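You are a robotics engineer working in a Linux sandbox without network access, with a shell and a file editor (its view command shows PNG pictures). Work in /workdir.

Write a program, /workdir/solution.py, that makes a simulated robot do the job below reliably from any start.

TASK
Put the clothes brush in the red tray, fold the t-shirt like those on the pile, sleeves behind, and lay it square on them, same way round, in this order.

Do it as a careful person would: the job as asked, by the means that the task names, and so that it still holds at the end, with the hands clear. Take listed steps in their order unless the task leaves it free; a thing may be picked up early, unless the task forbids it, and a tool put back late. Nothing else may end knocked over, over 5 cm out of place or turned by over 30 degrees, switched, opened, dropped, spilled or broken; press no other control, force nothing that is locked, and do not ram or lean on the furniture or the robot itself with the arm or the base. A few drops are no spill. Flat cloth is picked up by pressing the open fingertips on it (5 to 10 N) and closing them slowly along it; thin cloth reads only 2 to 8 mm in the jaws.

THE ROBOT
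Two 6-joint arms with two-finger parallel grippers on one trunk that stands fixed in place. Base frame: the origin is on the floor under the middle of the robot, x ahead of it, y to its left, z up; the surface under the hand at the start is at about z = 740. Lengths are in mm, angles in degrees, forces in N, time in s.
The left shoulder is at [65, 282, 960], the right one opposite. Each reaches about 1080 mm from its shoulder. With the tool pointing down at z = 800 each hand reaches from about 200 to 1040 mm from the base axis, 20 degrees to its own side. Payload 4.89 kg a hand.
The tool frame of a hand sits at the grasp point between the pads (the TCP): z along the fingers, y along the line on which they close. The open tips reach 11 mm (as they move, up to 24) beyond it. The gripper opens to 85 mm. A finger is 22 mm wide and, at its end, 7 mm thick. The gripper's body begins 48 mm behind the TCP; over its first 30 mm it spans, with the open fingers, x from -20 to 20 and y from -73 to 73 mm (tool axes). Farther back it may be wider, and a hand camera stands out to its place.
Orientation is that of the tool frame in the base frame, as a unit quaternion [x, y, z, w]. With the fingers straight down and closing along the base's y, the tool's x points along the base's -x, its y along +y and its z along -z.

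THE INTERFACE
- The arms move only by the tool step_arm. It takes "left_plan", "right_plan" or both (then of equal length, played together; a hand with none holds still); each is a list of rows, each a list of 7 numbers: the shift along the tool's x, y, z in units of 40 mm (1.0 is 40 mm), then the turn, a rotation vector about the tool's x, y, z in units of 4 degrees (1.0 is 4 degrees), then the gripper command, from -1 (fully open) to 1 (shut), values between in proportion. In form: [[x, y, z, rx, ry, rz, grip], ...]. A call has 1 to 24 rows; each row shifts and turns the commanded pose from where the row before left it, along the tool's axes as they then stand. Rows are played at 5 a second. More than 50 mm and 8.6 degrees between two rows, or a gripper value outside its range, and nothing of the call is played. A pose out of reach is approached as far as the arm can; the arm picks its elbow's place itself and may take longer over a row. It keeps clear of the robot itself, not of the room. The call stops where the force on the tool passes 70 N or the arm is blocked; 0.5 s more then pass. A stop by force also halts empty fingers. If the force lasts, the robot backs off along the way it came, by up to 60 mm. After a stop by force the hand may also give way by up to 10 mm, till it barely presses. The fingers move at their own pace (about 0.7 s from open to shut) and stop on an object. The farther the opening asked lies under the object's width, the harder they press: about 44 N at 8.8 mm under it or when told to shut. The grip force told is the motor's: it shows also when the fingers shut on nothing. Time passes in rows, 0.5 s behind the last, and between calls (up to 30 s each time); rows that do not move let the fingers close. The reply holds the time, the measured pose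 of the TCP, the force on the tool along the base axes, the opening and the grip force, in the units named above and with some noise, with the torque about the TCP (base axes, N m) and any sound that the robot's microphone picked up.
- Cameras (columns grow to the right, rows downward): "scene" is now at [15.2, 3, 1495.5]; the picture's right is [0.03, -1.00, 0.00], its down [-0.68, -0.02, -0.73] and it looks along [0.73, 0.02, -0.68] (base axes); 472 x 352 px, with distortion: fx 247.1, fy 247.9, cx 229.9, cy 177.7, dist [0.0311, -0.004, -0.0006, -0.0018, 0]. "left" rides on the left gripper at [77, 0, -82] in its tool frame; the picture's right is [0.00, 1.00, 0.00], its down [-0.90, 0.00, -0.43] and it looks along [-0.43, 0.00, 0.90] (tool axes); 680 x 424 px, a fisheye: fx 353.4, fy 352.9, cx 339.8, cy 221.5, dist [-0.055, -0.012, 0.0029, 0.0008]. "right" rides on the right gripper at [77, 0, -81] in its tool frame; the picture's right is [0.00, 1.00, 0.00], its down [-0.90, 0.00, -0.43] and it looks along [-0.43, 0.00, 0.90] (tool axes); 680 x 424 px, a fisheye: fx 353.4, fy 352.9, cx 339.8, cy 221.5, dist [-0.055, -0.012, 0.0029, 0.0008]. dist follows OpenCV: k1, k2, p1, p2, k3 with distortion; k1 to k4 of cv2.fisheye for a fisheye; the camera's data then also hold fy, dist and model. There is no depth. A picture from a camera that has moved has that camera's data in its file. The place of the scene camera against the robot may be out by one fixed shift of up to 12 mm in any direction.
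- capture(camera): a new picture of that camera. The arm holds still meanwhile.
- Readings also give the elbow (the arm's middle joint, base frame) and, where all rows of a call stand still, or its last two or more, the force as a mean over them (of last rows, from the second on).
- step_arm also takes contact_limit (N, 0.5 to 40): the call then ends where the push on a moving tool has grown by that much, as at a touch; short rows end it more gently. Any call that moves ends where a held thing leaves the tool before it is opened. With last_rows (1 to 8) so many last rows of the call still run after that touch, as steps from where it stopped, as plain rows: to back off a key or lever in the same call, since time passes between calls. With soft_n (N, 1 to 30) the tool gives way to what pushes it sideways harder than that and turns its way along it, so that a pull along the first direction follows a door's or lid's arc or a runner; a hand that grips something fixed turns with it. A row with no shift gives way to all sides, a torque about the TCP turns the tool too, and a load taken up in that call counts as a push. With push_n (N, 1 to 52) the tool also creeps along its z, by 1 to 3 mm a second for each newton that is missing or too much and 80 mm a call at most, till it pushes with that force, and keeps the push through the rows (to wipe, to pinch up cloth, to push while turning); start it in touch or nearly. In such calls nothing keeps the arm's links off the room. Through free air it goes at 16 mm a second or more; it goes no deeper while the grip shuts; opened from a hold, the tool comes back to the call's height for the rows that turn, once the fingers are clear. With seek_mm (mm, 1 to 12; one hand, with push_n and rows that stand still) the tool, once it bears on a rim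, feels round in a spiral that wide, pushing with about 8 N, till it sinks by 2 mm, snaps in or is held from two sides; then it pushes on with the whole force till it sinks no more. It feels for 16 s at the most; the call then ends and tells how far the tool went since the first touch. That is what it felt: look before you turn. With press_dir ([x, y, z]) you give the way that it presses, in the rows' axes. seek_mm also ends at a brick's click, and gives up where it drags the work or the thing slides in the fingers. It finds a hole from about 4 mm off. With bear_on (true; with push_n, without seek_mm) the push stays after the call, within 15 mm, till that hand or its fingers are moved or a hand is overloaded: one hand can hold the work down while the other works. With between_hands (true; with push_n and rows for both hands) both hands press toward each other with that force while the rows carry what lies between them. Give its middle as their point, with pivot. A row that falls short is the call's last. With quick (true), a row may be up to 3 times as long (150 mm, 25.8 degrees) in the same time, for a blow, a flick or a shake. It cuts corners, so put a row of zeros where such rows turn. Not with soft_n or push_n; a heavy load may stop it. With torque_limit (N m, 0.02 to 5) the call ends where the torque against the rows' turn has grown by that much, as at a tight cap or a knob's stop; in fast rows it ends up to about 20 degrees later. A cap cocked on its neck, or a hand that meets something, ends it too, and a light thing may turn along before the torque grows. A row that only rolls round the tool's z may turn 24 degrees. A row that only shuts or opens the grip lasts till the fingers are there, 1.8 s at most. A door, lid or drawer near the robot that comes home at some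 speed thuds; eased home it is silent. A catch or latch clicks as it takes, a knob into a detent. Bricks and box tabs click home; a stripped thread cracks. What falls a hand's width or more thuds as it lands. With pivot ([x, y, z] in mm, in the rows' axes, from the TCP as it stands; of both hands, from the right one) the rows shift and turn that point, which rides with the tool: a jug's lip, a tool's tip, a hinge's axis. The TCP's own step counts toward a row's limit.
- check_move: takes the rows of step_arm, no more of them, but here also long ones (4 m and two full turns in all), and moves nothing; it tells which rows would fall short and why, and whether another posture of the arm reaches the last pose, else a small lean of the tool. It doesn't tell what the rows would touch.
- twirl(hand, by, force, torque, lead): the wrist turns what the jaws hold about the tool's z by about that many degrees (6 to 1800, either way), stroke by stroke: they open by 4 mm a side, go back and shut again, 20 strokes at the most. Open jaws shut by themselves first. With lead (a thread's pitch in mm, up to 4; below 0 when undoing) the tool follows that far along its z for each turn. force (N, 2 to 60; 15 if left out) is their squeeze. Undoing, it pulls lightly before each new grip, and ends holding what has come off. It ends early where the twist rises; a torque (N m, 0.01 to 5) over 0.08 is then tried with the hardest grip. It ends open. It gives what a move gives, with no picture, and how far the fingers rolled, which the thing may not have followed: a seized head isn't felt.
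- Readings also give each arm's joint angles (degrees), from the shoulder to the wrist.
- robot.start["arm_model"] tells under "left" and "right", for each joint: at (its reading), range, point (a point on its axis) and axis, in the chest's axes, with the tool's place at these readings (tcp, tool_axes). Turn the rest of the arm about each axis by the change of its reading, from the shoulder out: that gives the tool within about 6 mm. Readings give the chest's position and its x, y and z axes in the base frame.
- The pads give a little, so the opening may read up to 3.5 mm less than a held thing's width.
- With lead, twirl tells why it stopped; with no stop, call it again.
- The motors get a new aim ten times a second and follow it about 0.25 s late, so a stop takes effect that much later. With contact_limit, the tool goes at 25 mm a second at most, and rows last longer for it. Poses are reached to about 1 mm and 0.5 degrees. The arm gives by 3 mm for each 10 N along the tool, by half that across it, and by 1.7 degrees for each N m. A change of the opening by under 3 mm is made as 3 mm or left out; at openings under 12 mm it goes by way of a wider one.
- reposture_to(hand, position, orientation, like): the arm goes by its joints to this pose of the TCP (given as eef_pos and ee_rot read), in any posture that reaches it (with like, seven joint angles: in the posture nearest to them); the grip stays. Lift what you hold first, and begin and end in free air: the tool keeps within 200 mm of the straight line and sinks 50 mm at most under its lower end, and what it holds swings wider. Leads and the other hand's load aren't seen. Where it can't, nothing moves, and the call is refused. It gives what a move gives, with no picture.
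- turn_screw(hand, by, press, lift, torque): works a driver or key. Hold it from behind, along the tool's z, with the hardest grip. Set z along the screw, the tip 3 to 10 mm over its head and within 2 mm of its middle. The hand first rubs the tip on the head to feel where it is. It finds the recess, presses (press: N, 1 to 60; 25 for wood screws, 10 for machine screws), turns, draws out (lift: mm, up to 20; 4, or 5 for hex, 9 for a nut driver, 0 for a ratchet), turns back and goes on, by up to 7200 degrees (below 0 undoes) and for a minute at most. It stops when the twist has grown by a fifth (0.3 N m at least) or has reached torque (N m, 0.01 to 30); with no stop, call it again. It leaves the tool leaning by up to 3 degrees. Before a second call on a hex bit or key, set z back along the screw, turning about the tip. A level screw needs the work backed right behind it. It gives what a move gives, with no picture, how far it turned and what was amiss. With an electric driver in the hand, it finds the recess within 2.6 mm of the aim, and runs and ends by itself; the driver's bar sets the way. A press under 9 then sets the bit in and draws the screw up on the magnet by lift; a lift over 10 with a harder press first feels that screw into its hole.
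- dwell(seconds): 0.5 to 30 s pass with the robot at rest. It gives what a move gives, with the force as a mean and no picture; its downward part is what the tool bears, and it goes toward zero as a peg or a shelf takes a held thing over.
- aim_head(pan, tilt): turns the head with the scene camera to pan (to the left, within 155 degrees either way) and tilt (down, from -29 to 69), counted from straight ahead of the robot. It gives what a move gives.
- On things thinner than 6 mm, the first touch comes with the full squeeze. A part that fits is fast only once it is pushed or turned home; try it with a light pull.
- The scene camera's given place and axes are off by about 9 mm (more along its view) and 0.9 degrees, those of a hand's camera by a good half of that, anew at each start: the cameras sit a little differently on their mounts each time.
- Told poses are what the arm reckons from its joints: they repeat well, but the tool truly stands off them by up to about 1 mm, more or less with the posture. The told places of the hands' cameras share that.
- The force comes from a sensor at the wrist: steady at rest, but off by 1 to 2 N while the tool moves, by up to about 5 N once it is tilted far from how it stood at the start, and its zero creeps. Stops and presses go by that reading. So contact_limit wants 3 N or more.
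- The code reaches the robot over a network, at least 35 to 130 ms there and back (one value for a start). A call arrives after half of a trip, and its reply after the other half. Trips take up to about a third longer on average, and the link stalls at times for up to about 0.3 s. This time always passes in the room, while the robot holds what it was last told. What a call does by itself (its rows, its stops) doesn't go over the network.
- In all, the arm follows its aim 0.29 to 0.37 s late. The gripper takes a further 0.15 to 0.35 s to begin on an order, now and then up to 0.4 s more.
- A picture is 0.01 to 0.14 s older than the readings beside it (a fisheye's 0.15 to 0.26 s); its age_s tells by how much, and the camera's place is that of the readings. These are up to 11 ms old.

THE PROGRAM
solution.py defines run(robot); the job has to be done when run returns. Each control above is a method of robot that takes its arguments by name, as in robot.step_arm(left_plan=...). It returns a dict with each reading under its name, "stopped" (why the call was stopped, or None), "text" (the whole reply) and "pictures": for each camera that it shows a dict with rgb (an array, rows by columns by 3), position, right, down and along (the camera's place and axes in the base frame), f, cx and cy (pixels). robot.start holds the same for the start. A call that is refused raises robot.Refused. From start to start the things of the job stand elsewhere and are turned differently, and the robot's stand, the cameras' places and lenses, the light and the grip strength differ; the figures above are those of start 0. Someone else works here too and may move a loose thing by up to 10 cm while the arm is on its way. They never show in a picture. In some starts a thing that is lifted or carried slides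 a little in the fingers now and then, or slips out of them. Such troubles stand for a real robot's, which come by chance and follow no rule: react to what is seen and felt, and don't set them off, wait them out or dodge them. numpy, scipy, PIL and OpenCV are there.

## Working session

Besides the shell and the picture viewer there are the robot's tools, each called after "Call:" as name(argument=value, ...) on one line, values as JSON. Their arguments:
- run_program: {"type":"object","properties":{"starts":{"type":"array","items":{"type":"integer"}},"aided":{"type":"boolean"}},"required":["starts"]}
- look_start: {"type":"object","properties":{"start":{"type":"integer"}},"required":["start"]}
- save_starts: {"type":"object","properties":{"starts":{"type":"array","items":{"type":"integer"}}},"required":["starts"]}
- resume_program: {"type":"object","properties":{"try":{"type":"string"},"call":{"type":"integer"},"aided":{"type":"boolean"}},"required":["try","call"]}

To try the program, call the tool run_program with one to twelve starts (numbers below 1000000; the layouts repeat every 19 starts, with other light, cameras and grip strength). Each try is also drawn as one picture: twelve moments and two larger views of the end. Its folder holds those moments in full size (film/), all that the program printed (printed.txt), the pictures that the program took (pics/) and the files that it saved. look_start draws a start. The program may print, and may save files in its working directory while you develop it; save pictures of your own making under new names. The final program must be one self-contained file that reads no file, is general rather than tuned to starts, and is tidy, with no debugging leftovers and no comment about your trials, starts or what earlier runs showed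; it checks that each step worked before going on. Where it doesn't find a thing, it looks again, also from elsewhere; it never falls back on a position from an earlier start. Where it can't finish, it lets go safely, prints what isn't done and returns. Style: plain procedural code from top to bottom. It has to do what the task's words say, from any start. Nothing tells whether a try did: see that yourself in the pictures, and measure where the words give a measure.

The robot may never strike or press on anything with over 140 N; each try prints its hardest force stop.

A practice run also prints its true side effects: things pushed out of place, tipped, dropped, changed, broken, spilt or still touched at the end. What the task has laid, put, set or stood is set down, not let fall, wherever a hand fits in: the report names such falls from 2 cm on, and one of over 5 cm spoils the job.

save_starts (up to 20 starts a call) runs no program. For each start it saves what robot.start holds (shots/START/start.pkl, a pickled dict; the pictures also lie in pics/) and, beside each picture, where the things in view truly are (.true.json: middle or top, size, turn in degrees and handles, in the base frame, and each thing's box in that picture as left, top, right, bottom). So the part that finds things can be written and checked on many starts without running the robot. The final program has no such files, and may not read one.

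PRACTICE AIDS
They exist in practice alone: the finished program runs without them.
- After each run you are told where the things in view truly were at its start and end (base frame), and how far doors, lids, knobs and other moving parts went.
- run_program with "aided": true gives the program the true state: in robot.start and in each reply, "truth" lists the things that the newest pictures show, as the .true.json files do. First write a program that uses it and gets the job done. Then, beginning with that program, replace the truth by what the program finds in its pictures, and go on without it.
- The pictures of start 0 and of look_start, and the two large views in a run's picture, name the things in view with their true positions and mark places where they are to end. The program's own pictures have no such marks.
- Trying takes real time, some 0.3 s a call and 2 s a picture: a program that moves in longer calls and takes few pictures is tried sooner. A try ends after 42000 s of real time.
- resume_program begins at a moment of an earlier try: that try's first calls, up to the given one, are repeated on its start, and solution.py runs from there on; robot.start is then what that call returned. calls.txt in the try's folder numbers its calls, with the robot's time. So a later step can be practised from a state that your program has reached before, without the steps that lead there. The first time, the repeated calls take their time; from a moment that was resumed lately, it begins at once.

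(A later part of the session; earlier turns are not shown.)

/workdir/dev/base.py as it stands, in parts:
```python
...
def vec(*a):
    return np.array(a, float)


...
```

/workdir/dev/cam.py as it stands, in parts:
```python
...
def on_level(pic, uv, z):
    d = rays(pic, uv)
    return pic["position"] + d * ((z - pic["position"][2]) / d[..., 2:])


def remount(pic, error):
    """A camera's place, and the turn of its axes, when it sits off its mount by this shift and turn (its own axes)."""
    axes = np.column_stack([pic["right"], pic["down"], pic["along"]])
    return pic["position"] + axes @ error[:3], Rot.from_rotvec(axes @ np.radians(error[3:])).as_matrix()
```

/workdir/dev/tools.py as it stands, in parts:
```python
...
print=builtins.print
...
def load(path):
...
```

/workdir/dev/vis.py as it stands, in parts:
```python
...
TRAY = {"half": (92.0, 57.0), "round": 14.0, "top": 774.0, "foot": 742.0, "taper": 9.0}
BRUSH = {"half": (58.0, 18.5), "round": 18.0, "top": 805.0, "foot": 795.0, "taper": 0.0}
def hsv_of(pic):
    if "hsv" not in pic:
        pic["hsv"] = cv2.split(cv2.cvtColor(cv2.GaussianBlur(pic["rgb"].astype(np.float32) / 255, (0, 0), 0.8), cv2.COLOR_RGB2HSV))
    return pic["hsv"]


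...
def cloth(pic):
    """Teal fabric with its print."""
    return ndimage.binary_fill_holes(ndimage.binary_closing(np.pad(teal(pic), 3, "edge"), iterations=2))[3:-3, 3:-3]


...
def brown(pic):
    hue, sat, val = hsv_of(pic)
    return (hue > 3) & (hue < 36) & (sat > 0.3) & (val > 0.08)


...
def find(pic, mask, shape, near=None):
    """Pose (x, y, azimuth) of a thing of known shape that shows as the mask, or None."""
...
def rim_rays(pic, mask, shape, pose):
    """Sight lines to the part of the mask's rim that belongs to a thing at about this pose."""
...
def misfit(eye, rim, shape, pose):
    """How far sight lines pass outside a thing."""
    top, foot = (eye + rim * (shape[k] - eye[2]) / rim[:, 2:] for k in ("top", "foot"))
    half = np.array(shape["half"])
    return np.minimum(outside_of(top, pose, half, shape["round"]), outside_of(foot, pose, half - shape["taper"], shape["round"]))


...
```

Call:
run_program(starts=[0,2,3,5,7,9], aided=true)

```text
start 0: the program ran to its end; ended at 47 s after 45 calls; force stops 0; side effects: none; picture: runs/009_start0/film.png
truly, at the start (base frame, mm): clothes brush middle [912.0, -353.0, 795.0], turned -80.0 degrees; tee caddy top [804.0, 438.0, 744.0], turned -97.0 degrees; teal t-shirt middle [847.0, -29.0, 784.0], its own corners (two of the hem, then the upper outer ends) [[855.0, -122.0, 743.0], [829.0, -18.0, 742.0], [972.0, -109.0, 752.0], [788.0, -97.0, 741.0]], the middle of its top edge [879.0, 81.0, 744.0], 12% lying open; red tray middle [804.0, 438.0, 757.0], turned -97.0 degrees; folded teal t-shirt middle [922.0, -371.0, 769.0], turned -94.0 degrees; folded teal t-shirt middle [916.0, -365.0, 750.0], turned -96.0 degrees
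truly, at the end (base frame, mm): clothes brush middle [919.0, -325.0, 795.0], turned -53.0 degrees; tee caddy top [804.0, 438.0, 744.0], turned -97.0 degrees; teal t-shirt middle [847.0, -29.0, 784.0], its own corners (two of the hem, then the upper outer ends) [[855.0, -122.0, 743.0], [829.0, -18.0, 742.0], [972.0, -109.0, 752.0], [788.0, -97.0, 741.0]], the middle of its top edge [879.0, 81.0, 744.0], 12% lying open; red tray middle [804.0, 438.0, 757.0], turned -97.0 degrees; folded teal t-shirt middle [936.0, -337.0, 769.0], turned -67.0 degrees; folded teal t-shirt middle [933.0, -339.0, 750.0], turned -71.0 degrees

start 2: the program ran to its end; ended at 49 s after 45 calls; force stops 0; side effects: none; picture: runs/009_start2/film.png
truly, at the start (base frame, mm): clothes brush middle [912.0, -307.0, 795.0], turned -80.0 degrees; tee caddy top [822.0, 452.0, 744.0], turned -73.0 degrees; teal t-shirt middle [893.0, -12.0, 784.0], its own corners (two of the hem, then the upper outer ends) [[885.0, 82.0, 743.0], [911.0, -23.0, 742.0], [767.0, 68.0, 752.0], [952.0, 57.0, 741.0]], the middle of its top edge [861.0, -121.0, 744.0], 12% lying open; folded teal t-shirt middle [922.0, -326.0, 769.0], turned -94.0 degrees; folded teal t-shirt middle [916.0, -320.0, 750.0], turned -97.0 degrees; red tray middle [822.0, 452.0, 757.0], turned -73.0 degrees
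truly, at the end (base frame, mm): clothes brush middle [954.0, -312.0, 795.0], turned -52.0 degrees; tee caddy top [822.0, 452.0, 744.0], turned -73.0 degrees; teal t-shirt middle [893.0, -12.0, 784.0], its own corners (two of the hem, then the upper outer ends) [[885.0, 82.0, 743.0], [911.0, -23.0, 742.0], [767.0, 68.0, 752.0], [952.0, 57.0, 741.0]], the middle of its top edge [861.0, -121.0, 744.0], 12% lying open; red tray middle [822.0, 452.0, 757.0], turned -73.0 degrees; folded teal t-shirt middle [971.0, -323.0, 769.0], turned -66.0 degrees; folded teal t-shirt middle [964.0, -321.0, 750.0], turned -69.0 degrees

start 3: the program ran to its end; ended at 38 s after 41 calls; force stops 0; side effects: tee pile was pushed out of place; picture: runs/009_start3/film.png
truly, at the start (base frame, mm): clothes brush middle [892.0, -370.0, 795.0], turned -89.0 degrees; tee caddy top [839.0, 438.0, 744.0], turned -101.0 degrees; teal t-shirt middle [893.0, -12.0, 784.0], its own corners (two of the hem, then the upper outer ends) [[885.0, 82.0, 743.0], [911.0, -23.0, 742.0], [767.0, 68.0, 752.0], [952.0, 57.0, 741.0]], the middle of its top edge [861.0, -121.0, 744.0], 12% lying open; folded teal t-shirt middle [899.0, -389.0, 769.0], turned -102.0 degrees; folded teal t-shirt middle [894.0, -382.0, 750.0], turned -105.0 degrees
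truly, at the end (base frame, mm): clothes brush middle [908.0, -428.0, 795.0], turned -74.0 degrees; tee caddy top [839.0, 438.0, 744.0], turned -101.0 degrees; teal t-shirt middle [893.0, -12.0, 784.0], its own corners (two of the hem, then the upper outer ends) [[885.0, 82.0, 743.0], [911.0, -23.0, 742.0], [767.0, 68.0, 752.0], [952.0, 57.0, 741.0]], the middle of its top edge [861.0, -121.0, 744.0], 12% lying open; red tray middle [839.0, 438.0, 757.0], turned -101.0 degrees; folded teal t-shirt middle [920.0, -445.0, 769.0], turned -88.0 degrees; folded teal t-shirt middle [913.0, -440.0, 750.0], turned -90.0 degrees

start 5: the program ran to its end; ended at 44 s after 42 calls; force stops 0; side effects: none; picture: runs/009_start5/film.png
truly, at the start (base frame, mm): clothes brush middle [922.0, -325.0, 795.0], turned -57.0 degrees; tee caddy top [836.0, 445.0, 744.0], turned -97.0 degrees; teal t-shirt middle [847.0, -29.0, 784.0], its own corners (two of the hem, then the upper outer ends) [[855.0, -122.0, 743.0], [829.0, -18.0, 742.0], [972.0, -109.0, 752.0], [788.0, -97.0, 741.0]], the middle of its top edge [879.0, 81.0, 744.0], 12% lying open
truly, at the end (base frame, mm): clothes brush middle [888.0, -319.0, 795.0], turned -56.0 degrees; tee caddy top [836.0, 445.0, 744.0], turned -97.0 degrees; teal t-shirt middle [847.0, -29.0, 784.0], its own corners (two of the hem, then the upper outer ends) [[855.0, -122.0, 743.0], [829.0, -18.0, 742.0], [972.0, -109.0, 752.0], [788.0, -97.0, 741.0]], the middle of its top edge [879.0, 81.0, 744.0], 12% lying open; red tray middle [836.0, 445.0, 757.0], turned -97.0 degrees; folded teal t-shirt middle [896.0, -338.0, 769.0], turned -71.0 degrees; folded teal t-shirt middle [889.0, -335.0, 750.0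], turned -74.0 degrees

start 7: the program crashed; ended at 36 s after 41 calls; force stops 0; side effects: none; picture: runs/009_start7/film.png
truly, at the start (base frame, mm): clothes brush middle [889.0, -403.0, 795.0], turned -70.0 degrees; tee caddy top [831.0, 446.0, 744.0], turned -75.0 degrees; teal t-shirt middle [847.0, -29.0, 784.0], its own corners (two of the hem, then the upper outer ends) [[855.0, -122.0, 743.0], [829.0, -18.0, 742.0], [972.0, -109.0, 752.0], [788.0, -97.0, 741.0]], the middle of its top edge [879.0, 81.0, 744.0], 12% lying open; folded teal t-shirt middle [902.0, -419.0, 769.0], turned -83.0 degrees; folded teal t-shirt middle [895.0, -414.0, 750.0], turned -86.0 degrees; red tray middle [831.0, 446.0, 757.0], turned -75.0 degrees
truly, at the end (base frame, mm): clothes brush middle [889.0, -403.0, 795.0], turned -70.0 degrees; tee caddy top [831.0, 446.0, 744.0], turned -75.0 degrees; teal t-shirt middle [847.0, -29.0, 784.0], its own corners (two of the hem, then the upper outer ends) [[855.0, -122.0, 743.0], [829.0, -18.0, 742.0], [972.0, -109.0, 752.0], [788.0, -97.0, 741.0]], the middle of its top edge [879.0, 81.0, 744.0], 12% lying open; folded teal t-shirt middle [902.0, -419.0, 769.0], turned -83.0 degrees; folded teal t-shirt middle [895.0, -414.0, 750.0], turned -86.0 degrees; red tray middle [831.0, 446.0, 757.0], turned -75.0 degrees
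Traceback (most recent call last):
  File "solution.py", line 435, in run
    shove(world(q, -150, 143), heading(q[2] - 90), 80, tool(-30, 15))
          ~~~~~^^^^^^^^^^^^^^
  File "solution.py", line 304, in world
    return vec(pose[0], pose[1], z) + a * heading(pose[2]) + b * heading(pose[2] + 90)
               ~~~~^^^
TypeError: 'NoneType' object is not subscriptable

start 9: the program ran to its end; ended at 40 s after 42 calls; force stops 0; side effects: none; picture: runs/009_start9/film.png
truly, at the start (base frame, mm): clothes brush middle [847.0, -338.0, 795.0], turned -83.0 degrees; tee caddy top [781.0, 449.0, 744.0], turned -94.0 degrees; teal t-shirt middle [893.0, -12.0, 784.0], its own corners (two of the hem, then the upper outer ends) [[885.0, 82.0, 743.0], [911.0, -23.0, 742.0], [767.0, 68.0, 752.0], [952.0, 57.0, 741.0]], the middle of its top edge [861.0, -121.0, 744.0], 12% lying open; folded teal t-shirt middle [856.0, -357.0, 769.0], turned -97.0 degrees
truly, at the end (base frame, mm): clothes brush middle [812.0, -338.0, 795.0], turned -81.0 degrees; tee caddy top [781.0, 449.0, 744.0], turned -94.0 degrees; teal t-shirt middle [893.0, -12.0, 784.0], its own corners (two of the hem, then the upper outer ends) [[885.0, 82.0, 743.0], [911.0, -23.0, 742.0], [767.0, 68.0, 752.0], [952.0, 57.0, 741.0]], the middle of its top edge [861.0, -121.0, 744.0], 12% lying open; folded teal t-shirt middle [810.0, -357.0, 769.0], turned -97.0 degrees; red tray middle [781.0, 449.0, 757.0], turned -94.0 degrees; folded teal t-shirt middle [804.0, -350.0, 750.0], turned -99.0 degrees
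```

```bash
cd /workdir/runs; for d in 009*; do echo == $d; grep -v "^   rows.* $" $d/log.txt | sed "s/'size.*'yaw'/yaw/; s/'tilt.*//; s/{'name': //; s/| l [^|]*//" | cut -c1-200; done
```

```text
== 009_start0
raw [799.95958734 433.16515912  -6.59592831] [ 916.00107752 -382.42707677   -3.93237103]
calibrated left [-3.4000e-01 -1.6000e-01 -1.3600e+00 -4.4000e-01  3.2000e-01  1.2000e-01
  8.0468e+02  4.3653e+02 -6.4500e+00  1.5900e+00 -3.5000e-01] cost 39.2 [354, 245, 240, 345, 232]
tray [804.68253744 436.5299146   -6.44512387] [804.37727118 436.31792837  -6.47961991] 'red tray', 'centre': [804.0, 438.0, 757.0], yaw: -97.0, 
calibrated right [ 3.6300e+00  9.3100e+00 -8.8500e+00  4.8000e-01  9.4000e-01 -6.5000e-01
  9.2066e+02 -3.7168e+02 -2.8000e+00 -2.9800e+00  2.4500e+00] cost 566.5 [452, 367, 324, 476, 363]
brush [ 913.22895609 -351.31697069   10.66531777] 'clothes brush', 'centre': [912.0, -353.0, 795.0], yaw: -80.0, 
start [ 920.1 -369.2   -2.9] [1.4 1.4 0.7] [([922.0, -371.0, 769.0], -4.0), ([916.0, -365.0, 750.0], -6.0)]
[pushed] real 44 clock 35.0 | r [1057.8, -418.8, 768.7] F [-0.8, -2.1, 1.1] o 0.0 
far right 100 [ 898.  -285.1    9.3] [1.3 2.5 2.7] [([897.0, -287.0, 769.0], 9.0), ([894.0, -289.0, 750.0], 5.0)]
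[pushed] real 53 clock 43.6 | r [734.5, -244.4, 771.3] F [0.0, 0.6, 0.5] o 0.0 
near left 80 [ 936.8 -335.9   23.5] [1.4 1.9 0.9] [([936.0, -337.0, 769.0], 23.0), ([933.0, -339.0, 750.0], 19.0)]
== 009_start2
raw [831.71074916 450.43261498  17.65793672] [ 923.67412911 -327.59092397   -4.82175169]
calibrated left [-2.7000e-01 -4.9500e+00  4.4000e+00  2.5000e-01  3.1000e-01  2.0000e-01
  8.2319e+02  4.5276e+02  1.7670e+01  3.4000e+00 -9.2000e-01] cost 32.0 [401, 263, 266, 385, 258]
tray [823.18865965 452.75801956  17.66861755] [822.65885296 452.40570438  17.57144712] 'red tray', 'centre': [822.0, 452.0, 757.0], yaw: -73.0, 
calibrated right [-9.0000e-02 -2.0000e+00  7.1200e+00  7.0000e-02  2.5000e-01  1.2000e-01
  9.2702e+02 -3.2527e+02 -4.8100e+00 -4.9500e+00  2.8000e+00] cost 1015.5 [425, 353, 338, 495, 369]
brush [ 917.27569049 -306.91669497    8.4353592 ] 'clothes brush', 'centre': [912.0, -307.0, 795.0], yaw: -80.0, 
start [ 921.7 -324.8   -4.7] [ 1.4  1.7 -2.1] [([922.0, -326.0, 769.0], -4.0), ([916.0, -320.0, 750.0], -7.0)]
   out of reach: right -12
[pushed] real 47 clock 36.6 | r [1088.2, -407.9, 769.1] F [0.2, -1.5, -1.4] o 0.0 
far right 100 [ 935.6 -273.5    9. ] [1.3 2.  0.1] [([933.0, -275.0, 769.0], 10.0), ([926.0, -272.0, 750.0], 7.0)]
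[pushed] real 58 clock 46.0 | r [770.9, -230.6, 772.3] F [-0.9, 0.4, -1.6] o 0.0 
near left 80 [ 972.8 -321.5   22.6] [ 1.4  1.2 -0.1] [([971.0, -323.0, 769.0], 24.0)]
== 009_start3
raw [837.09022929 443.8165184  -11.08880491] [ 895.44713288 -396.93240827  -13.33124004]
calibrated left [-3.8000e-01 -3.2000e-01  4.6800e+00 -4.8000e-01 -2.8000e-01 -2.5000e-01
  8.4085e+02  4.3900e+02 -1.1140e+01  2.6700e+00  4.0000e-02] cost 22.5 [377, 258, 254, 364, 247]
tray [840.85344441 438.99621185 -11.1370234 ] [840.80243064 439.16046117 -11.15481501] 'red tray', 'centre': [839.0, 438.0, 757.0], yaw: -101.0, 
calibrated right [ 4.0500e+00  6.2700e+00  1.7720e+01  7.5000e-01  4.5000e-01  1.4000e-01
  9.0249e+02 -3.8884e+02 -1.2840e+01 -1.0240e+01  6.0800e+00] cost 1028.7 [389, 393, 345, 487, 340]
brush [ 8.98487405e+02 -3.68244445e+02  1.64229824e-01] 'clothes brush', 'centre': [892.0, -370.0, 795.0], yaw: -89.0, 
start [ 899.1 -384.8  -13.1] [ 1.4  1.6 -2. ] [([899.0, -389.0, 769.0], -12.0), ([894.0, -382.0, 750.0], -15.0)]
[pushed] real 43 clock 34.6 | r [763.0, -286.9, 771.0] F [-0.7, 1.1, 1.5] o 0.0 
near left 80 [ 923.  -440.9    1.1] [1.4 1.1 0.4] [([920.0, -445.0, 769.0], 2.0), ([913.0, -440.0, 750.0], 0.0)]
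== 009_start5
raw [823.06190211 450.0365608   -7.06803167] [ 932.52892944 -337.16077408   17.07115922]
calibrated left [-2.1200e+00  2.1700e+00 -2.7200e+00 -1.1100e+00 -2.0000e-01 -7.0000e-02
  8.3685e+02  4.4499e+02 -7.0300e+00  1.6800e+00  6.6000e-01] cost 36.0 [347, 247, 242, 354, 233]
tray [836.84730175 444.98870093  -7.03232954] [836.36568567 444.79458574  -7.12388835] 'red tray', 'centre': [836.0, 445.0, 757.0], yaw: -97.0, 
calibrated right [-2.2700e+00  1.1250e+01  1.6290e+01  1.0000e+00  4.2000e-01 -1.3000e+00
  9.4086e+02 -3.3580e+02  1.9340e+01 -1.2670e+01  6.7000e+00] cost 692.0 [416, 362, 387, 473, 356]
brush [ 926.7675144  -323.4417828    31.37992169] 'clothes brush', 'centre': [922.0, -325.0, 795.0], yaw: -57.0, 
start [ 937.1 -335.5   18.4] [ 1.3  1.  -3.2] [([938.0, -338.0, 769.0], 19.0), ([930.0, -334.0, 750.0], 16.0)]
[pressed] real 47 clock 40.2 | r [860.1, -360.9, 799.7] F [-0.3, -0.4, 3.8] o 0.0 
[drag] real 50 clock 42.3 | r [804.9, -360.7, 797.0] F [9.0, 0.7, 12.2] o 0.0 
drag [ 896.4 -336.7   18.2] [ 1.3  1.4 -3.6] [([896.0, -338.0, 769.0], 19.0), ([889.0, -335.0, 750.0], 16.0)]
== 009_start7
raw [824.72109069 442.39636913  14.47924234] [ 902.50075234 -415.5121591     5.46126717]
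calibrated left [ 3.1800e+00  8.0000e-01  6.3100e+00 -4.2000e-01  1.5000e-01  1.1000e-01
  8.3119e+02  4.4633e+02  1.4480e+01  3.1200e+00 -9.9000e-01] cost 34.3 [380, 257, 261, 393, 250]
tray [831.18522712 446.33393948  14.48334198] [830.53968364 446.24635295  14.44189714] 'red tray', 'centre': [831.0, 446.0, 757.0], yaw: -75.0, 
calibrated right [-1.5000e-01  4.8200e+00  5.2800e+00  5.6000e-01  6.0000e-02 -8.3000e-01
  9.0485e+02 -4.1821e+02  6.8700e+00 -4.4000e+00  3.3000e+00] cost 306.3 [380, 335, 366, 476, 370]
brush [ 893.77489557 -401.30141289   19.54726191] 'clothes brush', 'centre': [889.0, -403.0, 795.0], yaw: -70.0, 
start [ 904.5 -415.8    6.2] [1.4 1.  1.2] [([902.0, -419.0, 769.0], 7.0), ([895.0, -414.0, 750.0], 4.0)]
   out of reach: right -7
[pushed] real 41 clock 33.4 | r [1068.5, -572.2, 893.7] F [0.8, -0.1, -0.1] o 0.0 
   out of reach: right -9
   out of reach: right -27
far right 100 None [1.4 1.  1.2] [([902.0, -419.0, 769.0], 7.0), ([895.0, -414.0, 750.0], 4.0)]
== 009_start9
raw [769.46032618 456.96992565  -3.26469779] [ 851.54917536 -363.40610934   -7.57780623]
calibrated left [-3.2000e+00  7.3800e+00  1.7830e+01 -7.0000e-02 -7.0000e-02 -9.9000e-01
  7.8176e+02  4.5210e+02 -3.0500e+00 -6.7900e+00  3.8000e+00] cost 961.3 [353, 239, 238, 524, 227]
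tray [781.75748251 452.10057865  -3.05491352] [782.48719896 451.05295428  -2.34058271] 'red tray', 'centre': [781.0, 449.0, 757.0], yaw: -94.0, 
calibrated right [ 9.0000e-02  4.4500e+00 -1.4700e+00  3.0000e-01  9.0000e-01 -1.8000e-01
  8.5692e+02 -3.5535e+02 -6.4900e+00 -4.0100e+00  2.7100e+00] cost 294.7 [399, 372, 329, 468, 369]
brush [ 850.09816657 -335.68945919    6.34474804] 'clothes brush', 'centre': [847.0, -338.0, 795.0], yaw: -83.0, 
start [ 853.1 -351.9   -6.8] [ 1.3  1.5 -1.2] [([856.0, -357.0, 769.0], -7.0), ([850.0, -350.0, 750.0], -9.0)]
[pressed] real 44 clock 35.8 | r [774.2, -342.3, 797.2] F [-8.1, -0.2, 13.4] o 0.0 
[drag] real 47 clock 37.7 | r [723.8, -342.3, 796.1] F [14.3, 0.7, 25.8] o 0.0 
drag [ 758.7 -349.    -6.4] [ 1.3  1.5 -0.7] [([810.0, -357.0, 769.0], -7.0), ([804.0, -350.0, 750.0], -9.0)]
```

```bash
cd /workdir/dev; grep -v "^   rows.* $" ../runs/009_start7/log.txt | tail -5 | cut -c1-300; tail -12 ../runs/009_start7/log.txt | cut -c1-200; cat > /tmp/c.py <<'E'
import sys; sys.path.insert(0,'/workdir/dev')
from tools import *
import glob
TR={0:((912,-353,10),(804,438,-7)),2:((912,-307,10),(822,452,17)),3:((892,-370,1),(839,438,-11)),5:((922,-325,33),(836,445,-7)),7:((889,-403,20),(831,446,15)),9:((847,-338,7),(781,449,-4))}
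def dots(pic):
    hue,sat,val=hsv_of(pic); c=cloth(pic); out={}
    for name,m in (('blue',(hue>208)&(hue<250)&(sat>0.45)),('pink',(hue>310)&(hue<350)&(sat>0.4))):
        l,n=ndimage.label(m&c)
        if n:
            k=np.bincount(l.ravel())[1:].argmax()+1
            v,u=np.nonzero(l==k); out[name]=on_level(pic,np.stack([u,v],-1),779).mean(0)-pic['position']
    return out
for s,(b,t) in TR.items():
  for h,masker,shape,tr in (('right',lambda p: ndimage.binary_fill_holes(brown(p)&cloth(p)),BRUSH,b),('left',red,TRAY,t)):
    fs=[f for f in sorted(glob.glob(f'/workdir/runs/009_start{s}/pics/*{h}.png')) if '/000_' not in f][:6]
    pics=[load(f) for f in fs]
    pose=find(pics[0],masker(pics[0]),shape,vec(*tr)); raw=pose-tr
    views=[(p,rim_rays(p,masker(p),shape,pose)[::2]) for p in pics]
    def errors(q):
        out = [q[:3] / 3.0, q[3:6] / 0.3, q[9:] / 3.0]
        for pic, rim in views:
            eye, turn = remount(pic, q[:6])
            e=(misfit(eye, rim @ turn.T, shape, q[6:9]) - q[9] - q[10] * np.linalg.norm(rim, axis=1) / pic["f"])
            out.append(np.sign(e)*np.sqrt(np.log1p((e/1.0)**2)) * 8 / np.sqrt(len(rim) + 16))
        return np.concatenate(out)
    np.set_printoptions(suppress=True,linewidth=200)
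    fit = optimize.least_squares(errors, np.concatenate([np.zeros(6), pose, np.zeros(2)]))
    print(s,h,'raw',raw.round(1),'mount',fit.x[:6].round(2),'err',(fit.x[6:9]-tr).round(1),fit.x[9:].round(1),round(fit.cost))
E
python3 /tmp/c.py
```

```text
   out of reach: right -7
[pushed] real 41 clock 33.4 | l [725.6, 442.1, 1104.4] F [0.5, 0.4, 0.0] o 85.0 | r [1068.5, -572.2, 893.7] F [0.8, -0.1, -0.1] o 0.0 
   out of reach: right -9
   out of reach: right -27
far right 100 None [1.4 1.  1.2] [([902.0, -419.0, 769.0], 7.0), ([895.0, -414.0, 750.0], 4.0)]
  9.0485e+02 -4.1821e+02  6.8700e+00 -4.4000e+00  3.3000e+00] cost 306.3 [380, 335, 366, 476, 370]
brush [ 893.77489557 -401.30141289   19.54726191] {'name': 'clothes brush', 'centre': [889.0, -403.0, 795.0], 'size': [40.0, 120.0, 32.0], 'yaw': -70.0, 'tilt': 0, 'foot_top_z': [779.0, 811.0]}
   rows 4 quick True took 2.1 miss {'r': 0.8} 
start [ 904.5 -415.8    6.2] [1.4 1.  1.2] [([902.0, -419.0, 769.0], 7.0), ([895.0, -414.0, 750.0], 4.0)]
   out of reach: right -7
   rows 15 quick True took 2.4 miss {'r': 180.6} 
[pushed] real 41 clock 33.4 | l [725.6, 442.1, 1104.4] F [0.5, 0.4, 0.0] o 85.0 | r [1068.5, -572.2, 893.7] F [0.8, -0.1, -0.1] o 0.0 
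   out of reach: right -9
   rows 1 quick False took 1.0 miss {'r': 12.5} 
   out of reach: right -27
   rows 7 quick True took 1.0 miss {'r': 456.6} 
far right 100 None [1.4 1.  1.2] [([902.0, -419.0, 769.0], 7.0), ([895.0, -414.0, 750.0], 4.0)]
0 right raw [-3.3 -9.9 -1.2] mount [ 2.21  2.44 -2.29  0.11  0.71  0.6 ] err [-1.3 -0.3 -0.6] [ 0.5 -1.2] 140
0 left raw [-4.  -4.8  0.4] mount [-1.25 -0.41 -2.07 -0.48  0.47  0.01] err [ 0.6 -1.5  0.7] [ 1.9 -0.3] 71
2 right raw [ 6.7 -1.  -1.3] mount [ 1.67 -3.82  2.27  0.2  -0.05 -0.03] err [ 0.6 -0.6 -1.5] [ 0.9 -1.1] 146
2 left raw [ 9.7 -1.6  0.7] mount [-0.23 -4.39  5.74  0.34  0.3   0.33] err [1.1 0.8 0.5] [ 2.9 -0.6] 59
3 right raw [ 2.7 -6.6 -1.9] mount [ 2.98 -3.73  9.45 -0.1   0.5   0.1 ] err [ 1.   1.4 -0.1] [ 1.3 -0.5] 115
3 left raw [-1.9  5.8 -0.1] mount [ 1.41  0.91  6.16 -0.28 -0.57  0.07] err [ 1.8  1.3 -0.5] [2.  0.3] 69
5 right raw [-2.6  1.9 -4.7] mount [-4.01 -0.48  3.72 -0.2   0.29 -0.1 ] err [-0.4  0.5 -2. ] [ 1.7 -1.1] 214
5 left raw [-12.9   5.   -0.1] mount [-0.75  3.3  -2.44 -0.94 -0.42  0.19] err [ 0.7  0.3 -0.4] [2.2 0.1] 87
7 right raw [ 3.9  3.1 -2.2] mount [-0.07 -1.99  7.03  0.19 -0.23 -0.07] err [ 0.9  0.6 -1.1] [ 1.4 -1.4] 217
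7 left raw [-6.3 -3.6 -0.5] mount [ 4.44  1.04  6.39 -0.39 -0.03  0.32] err [-0.1  0.5 -0.8] [ 3.2 -1. ] 65
9 right raw [ 0.8 -5.5 -1.4] mount [ 0.81 -0.4   3.47  0.2   0.54  0.3 ] err [-0.4  0.8 -1. ] [ 0.6 -1. ] 130
9 left raw [-11.5   8.    0.7] mount [-3.29  6.25  4.8  -0.47 -0.36  0.18] err [1.3 1.5 0.5] [ 3.6 -2.1] 187
```

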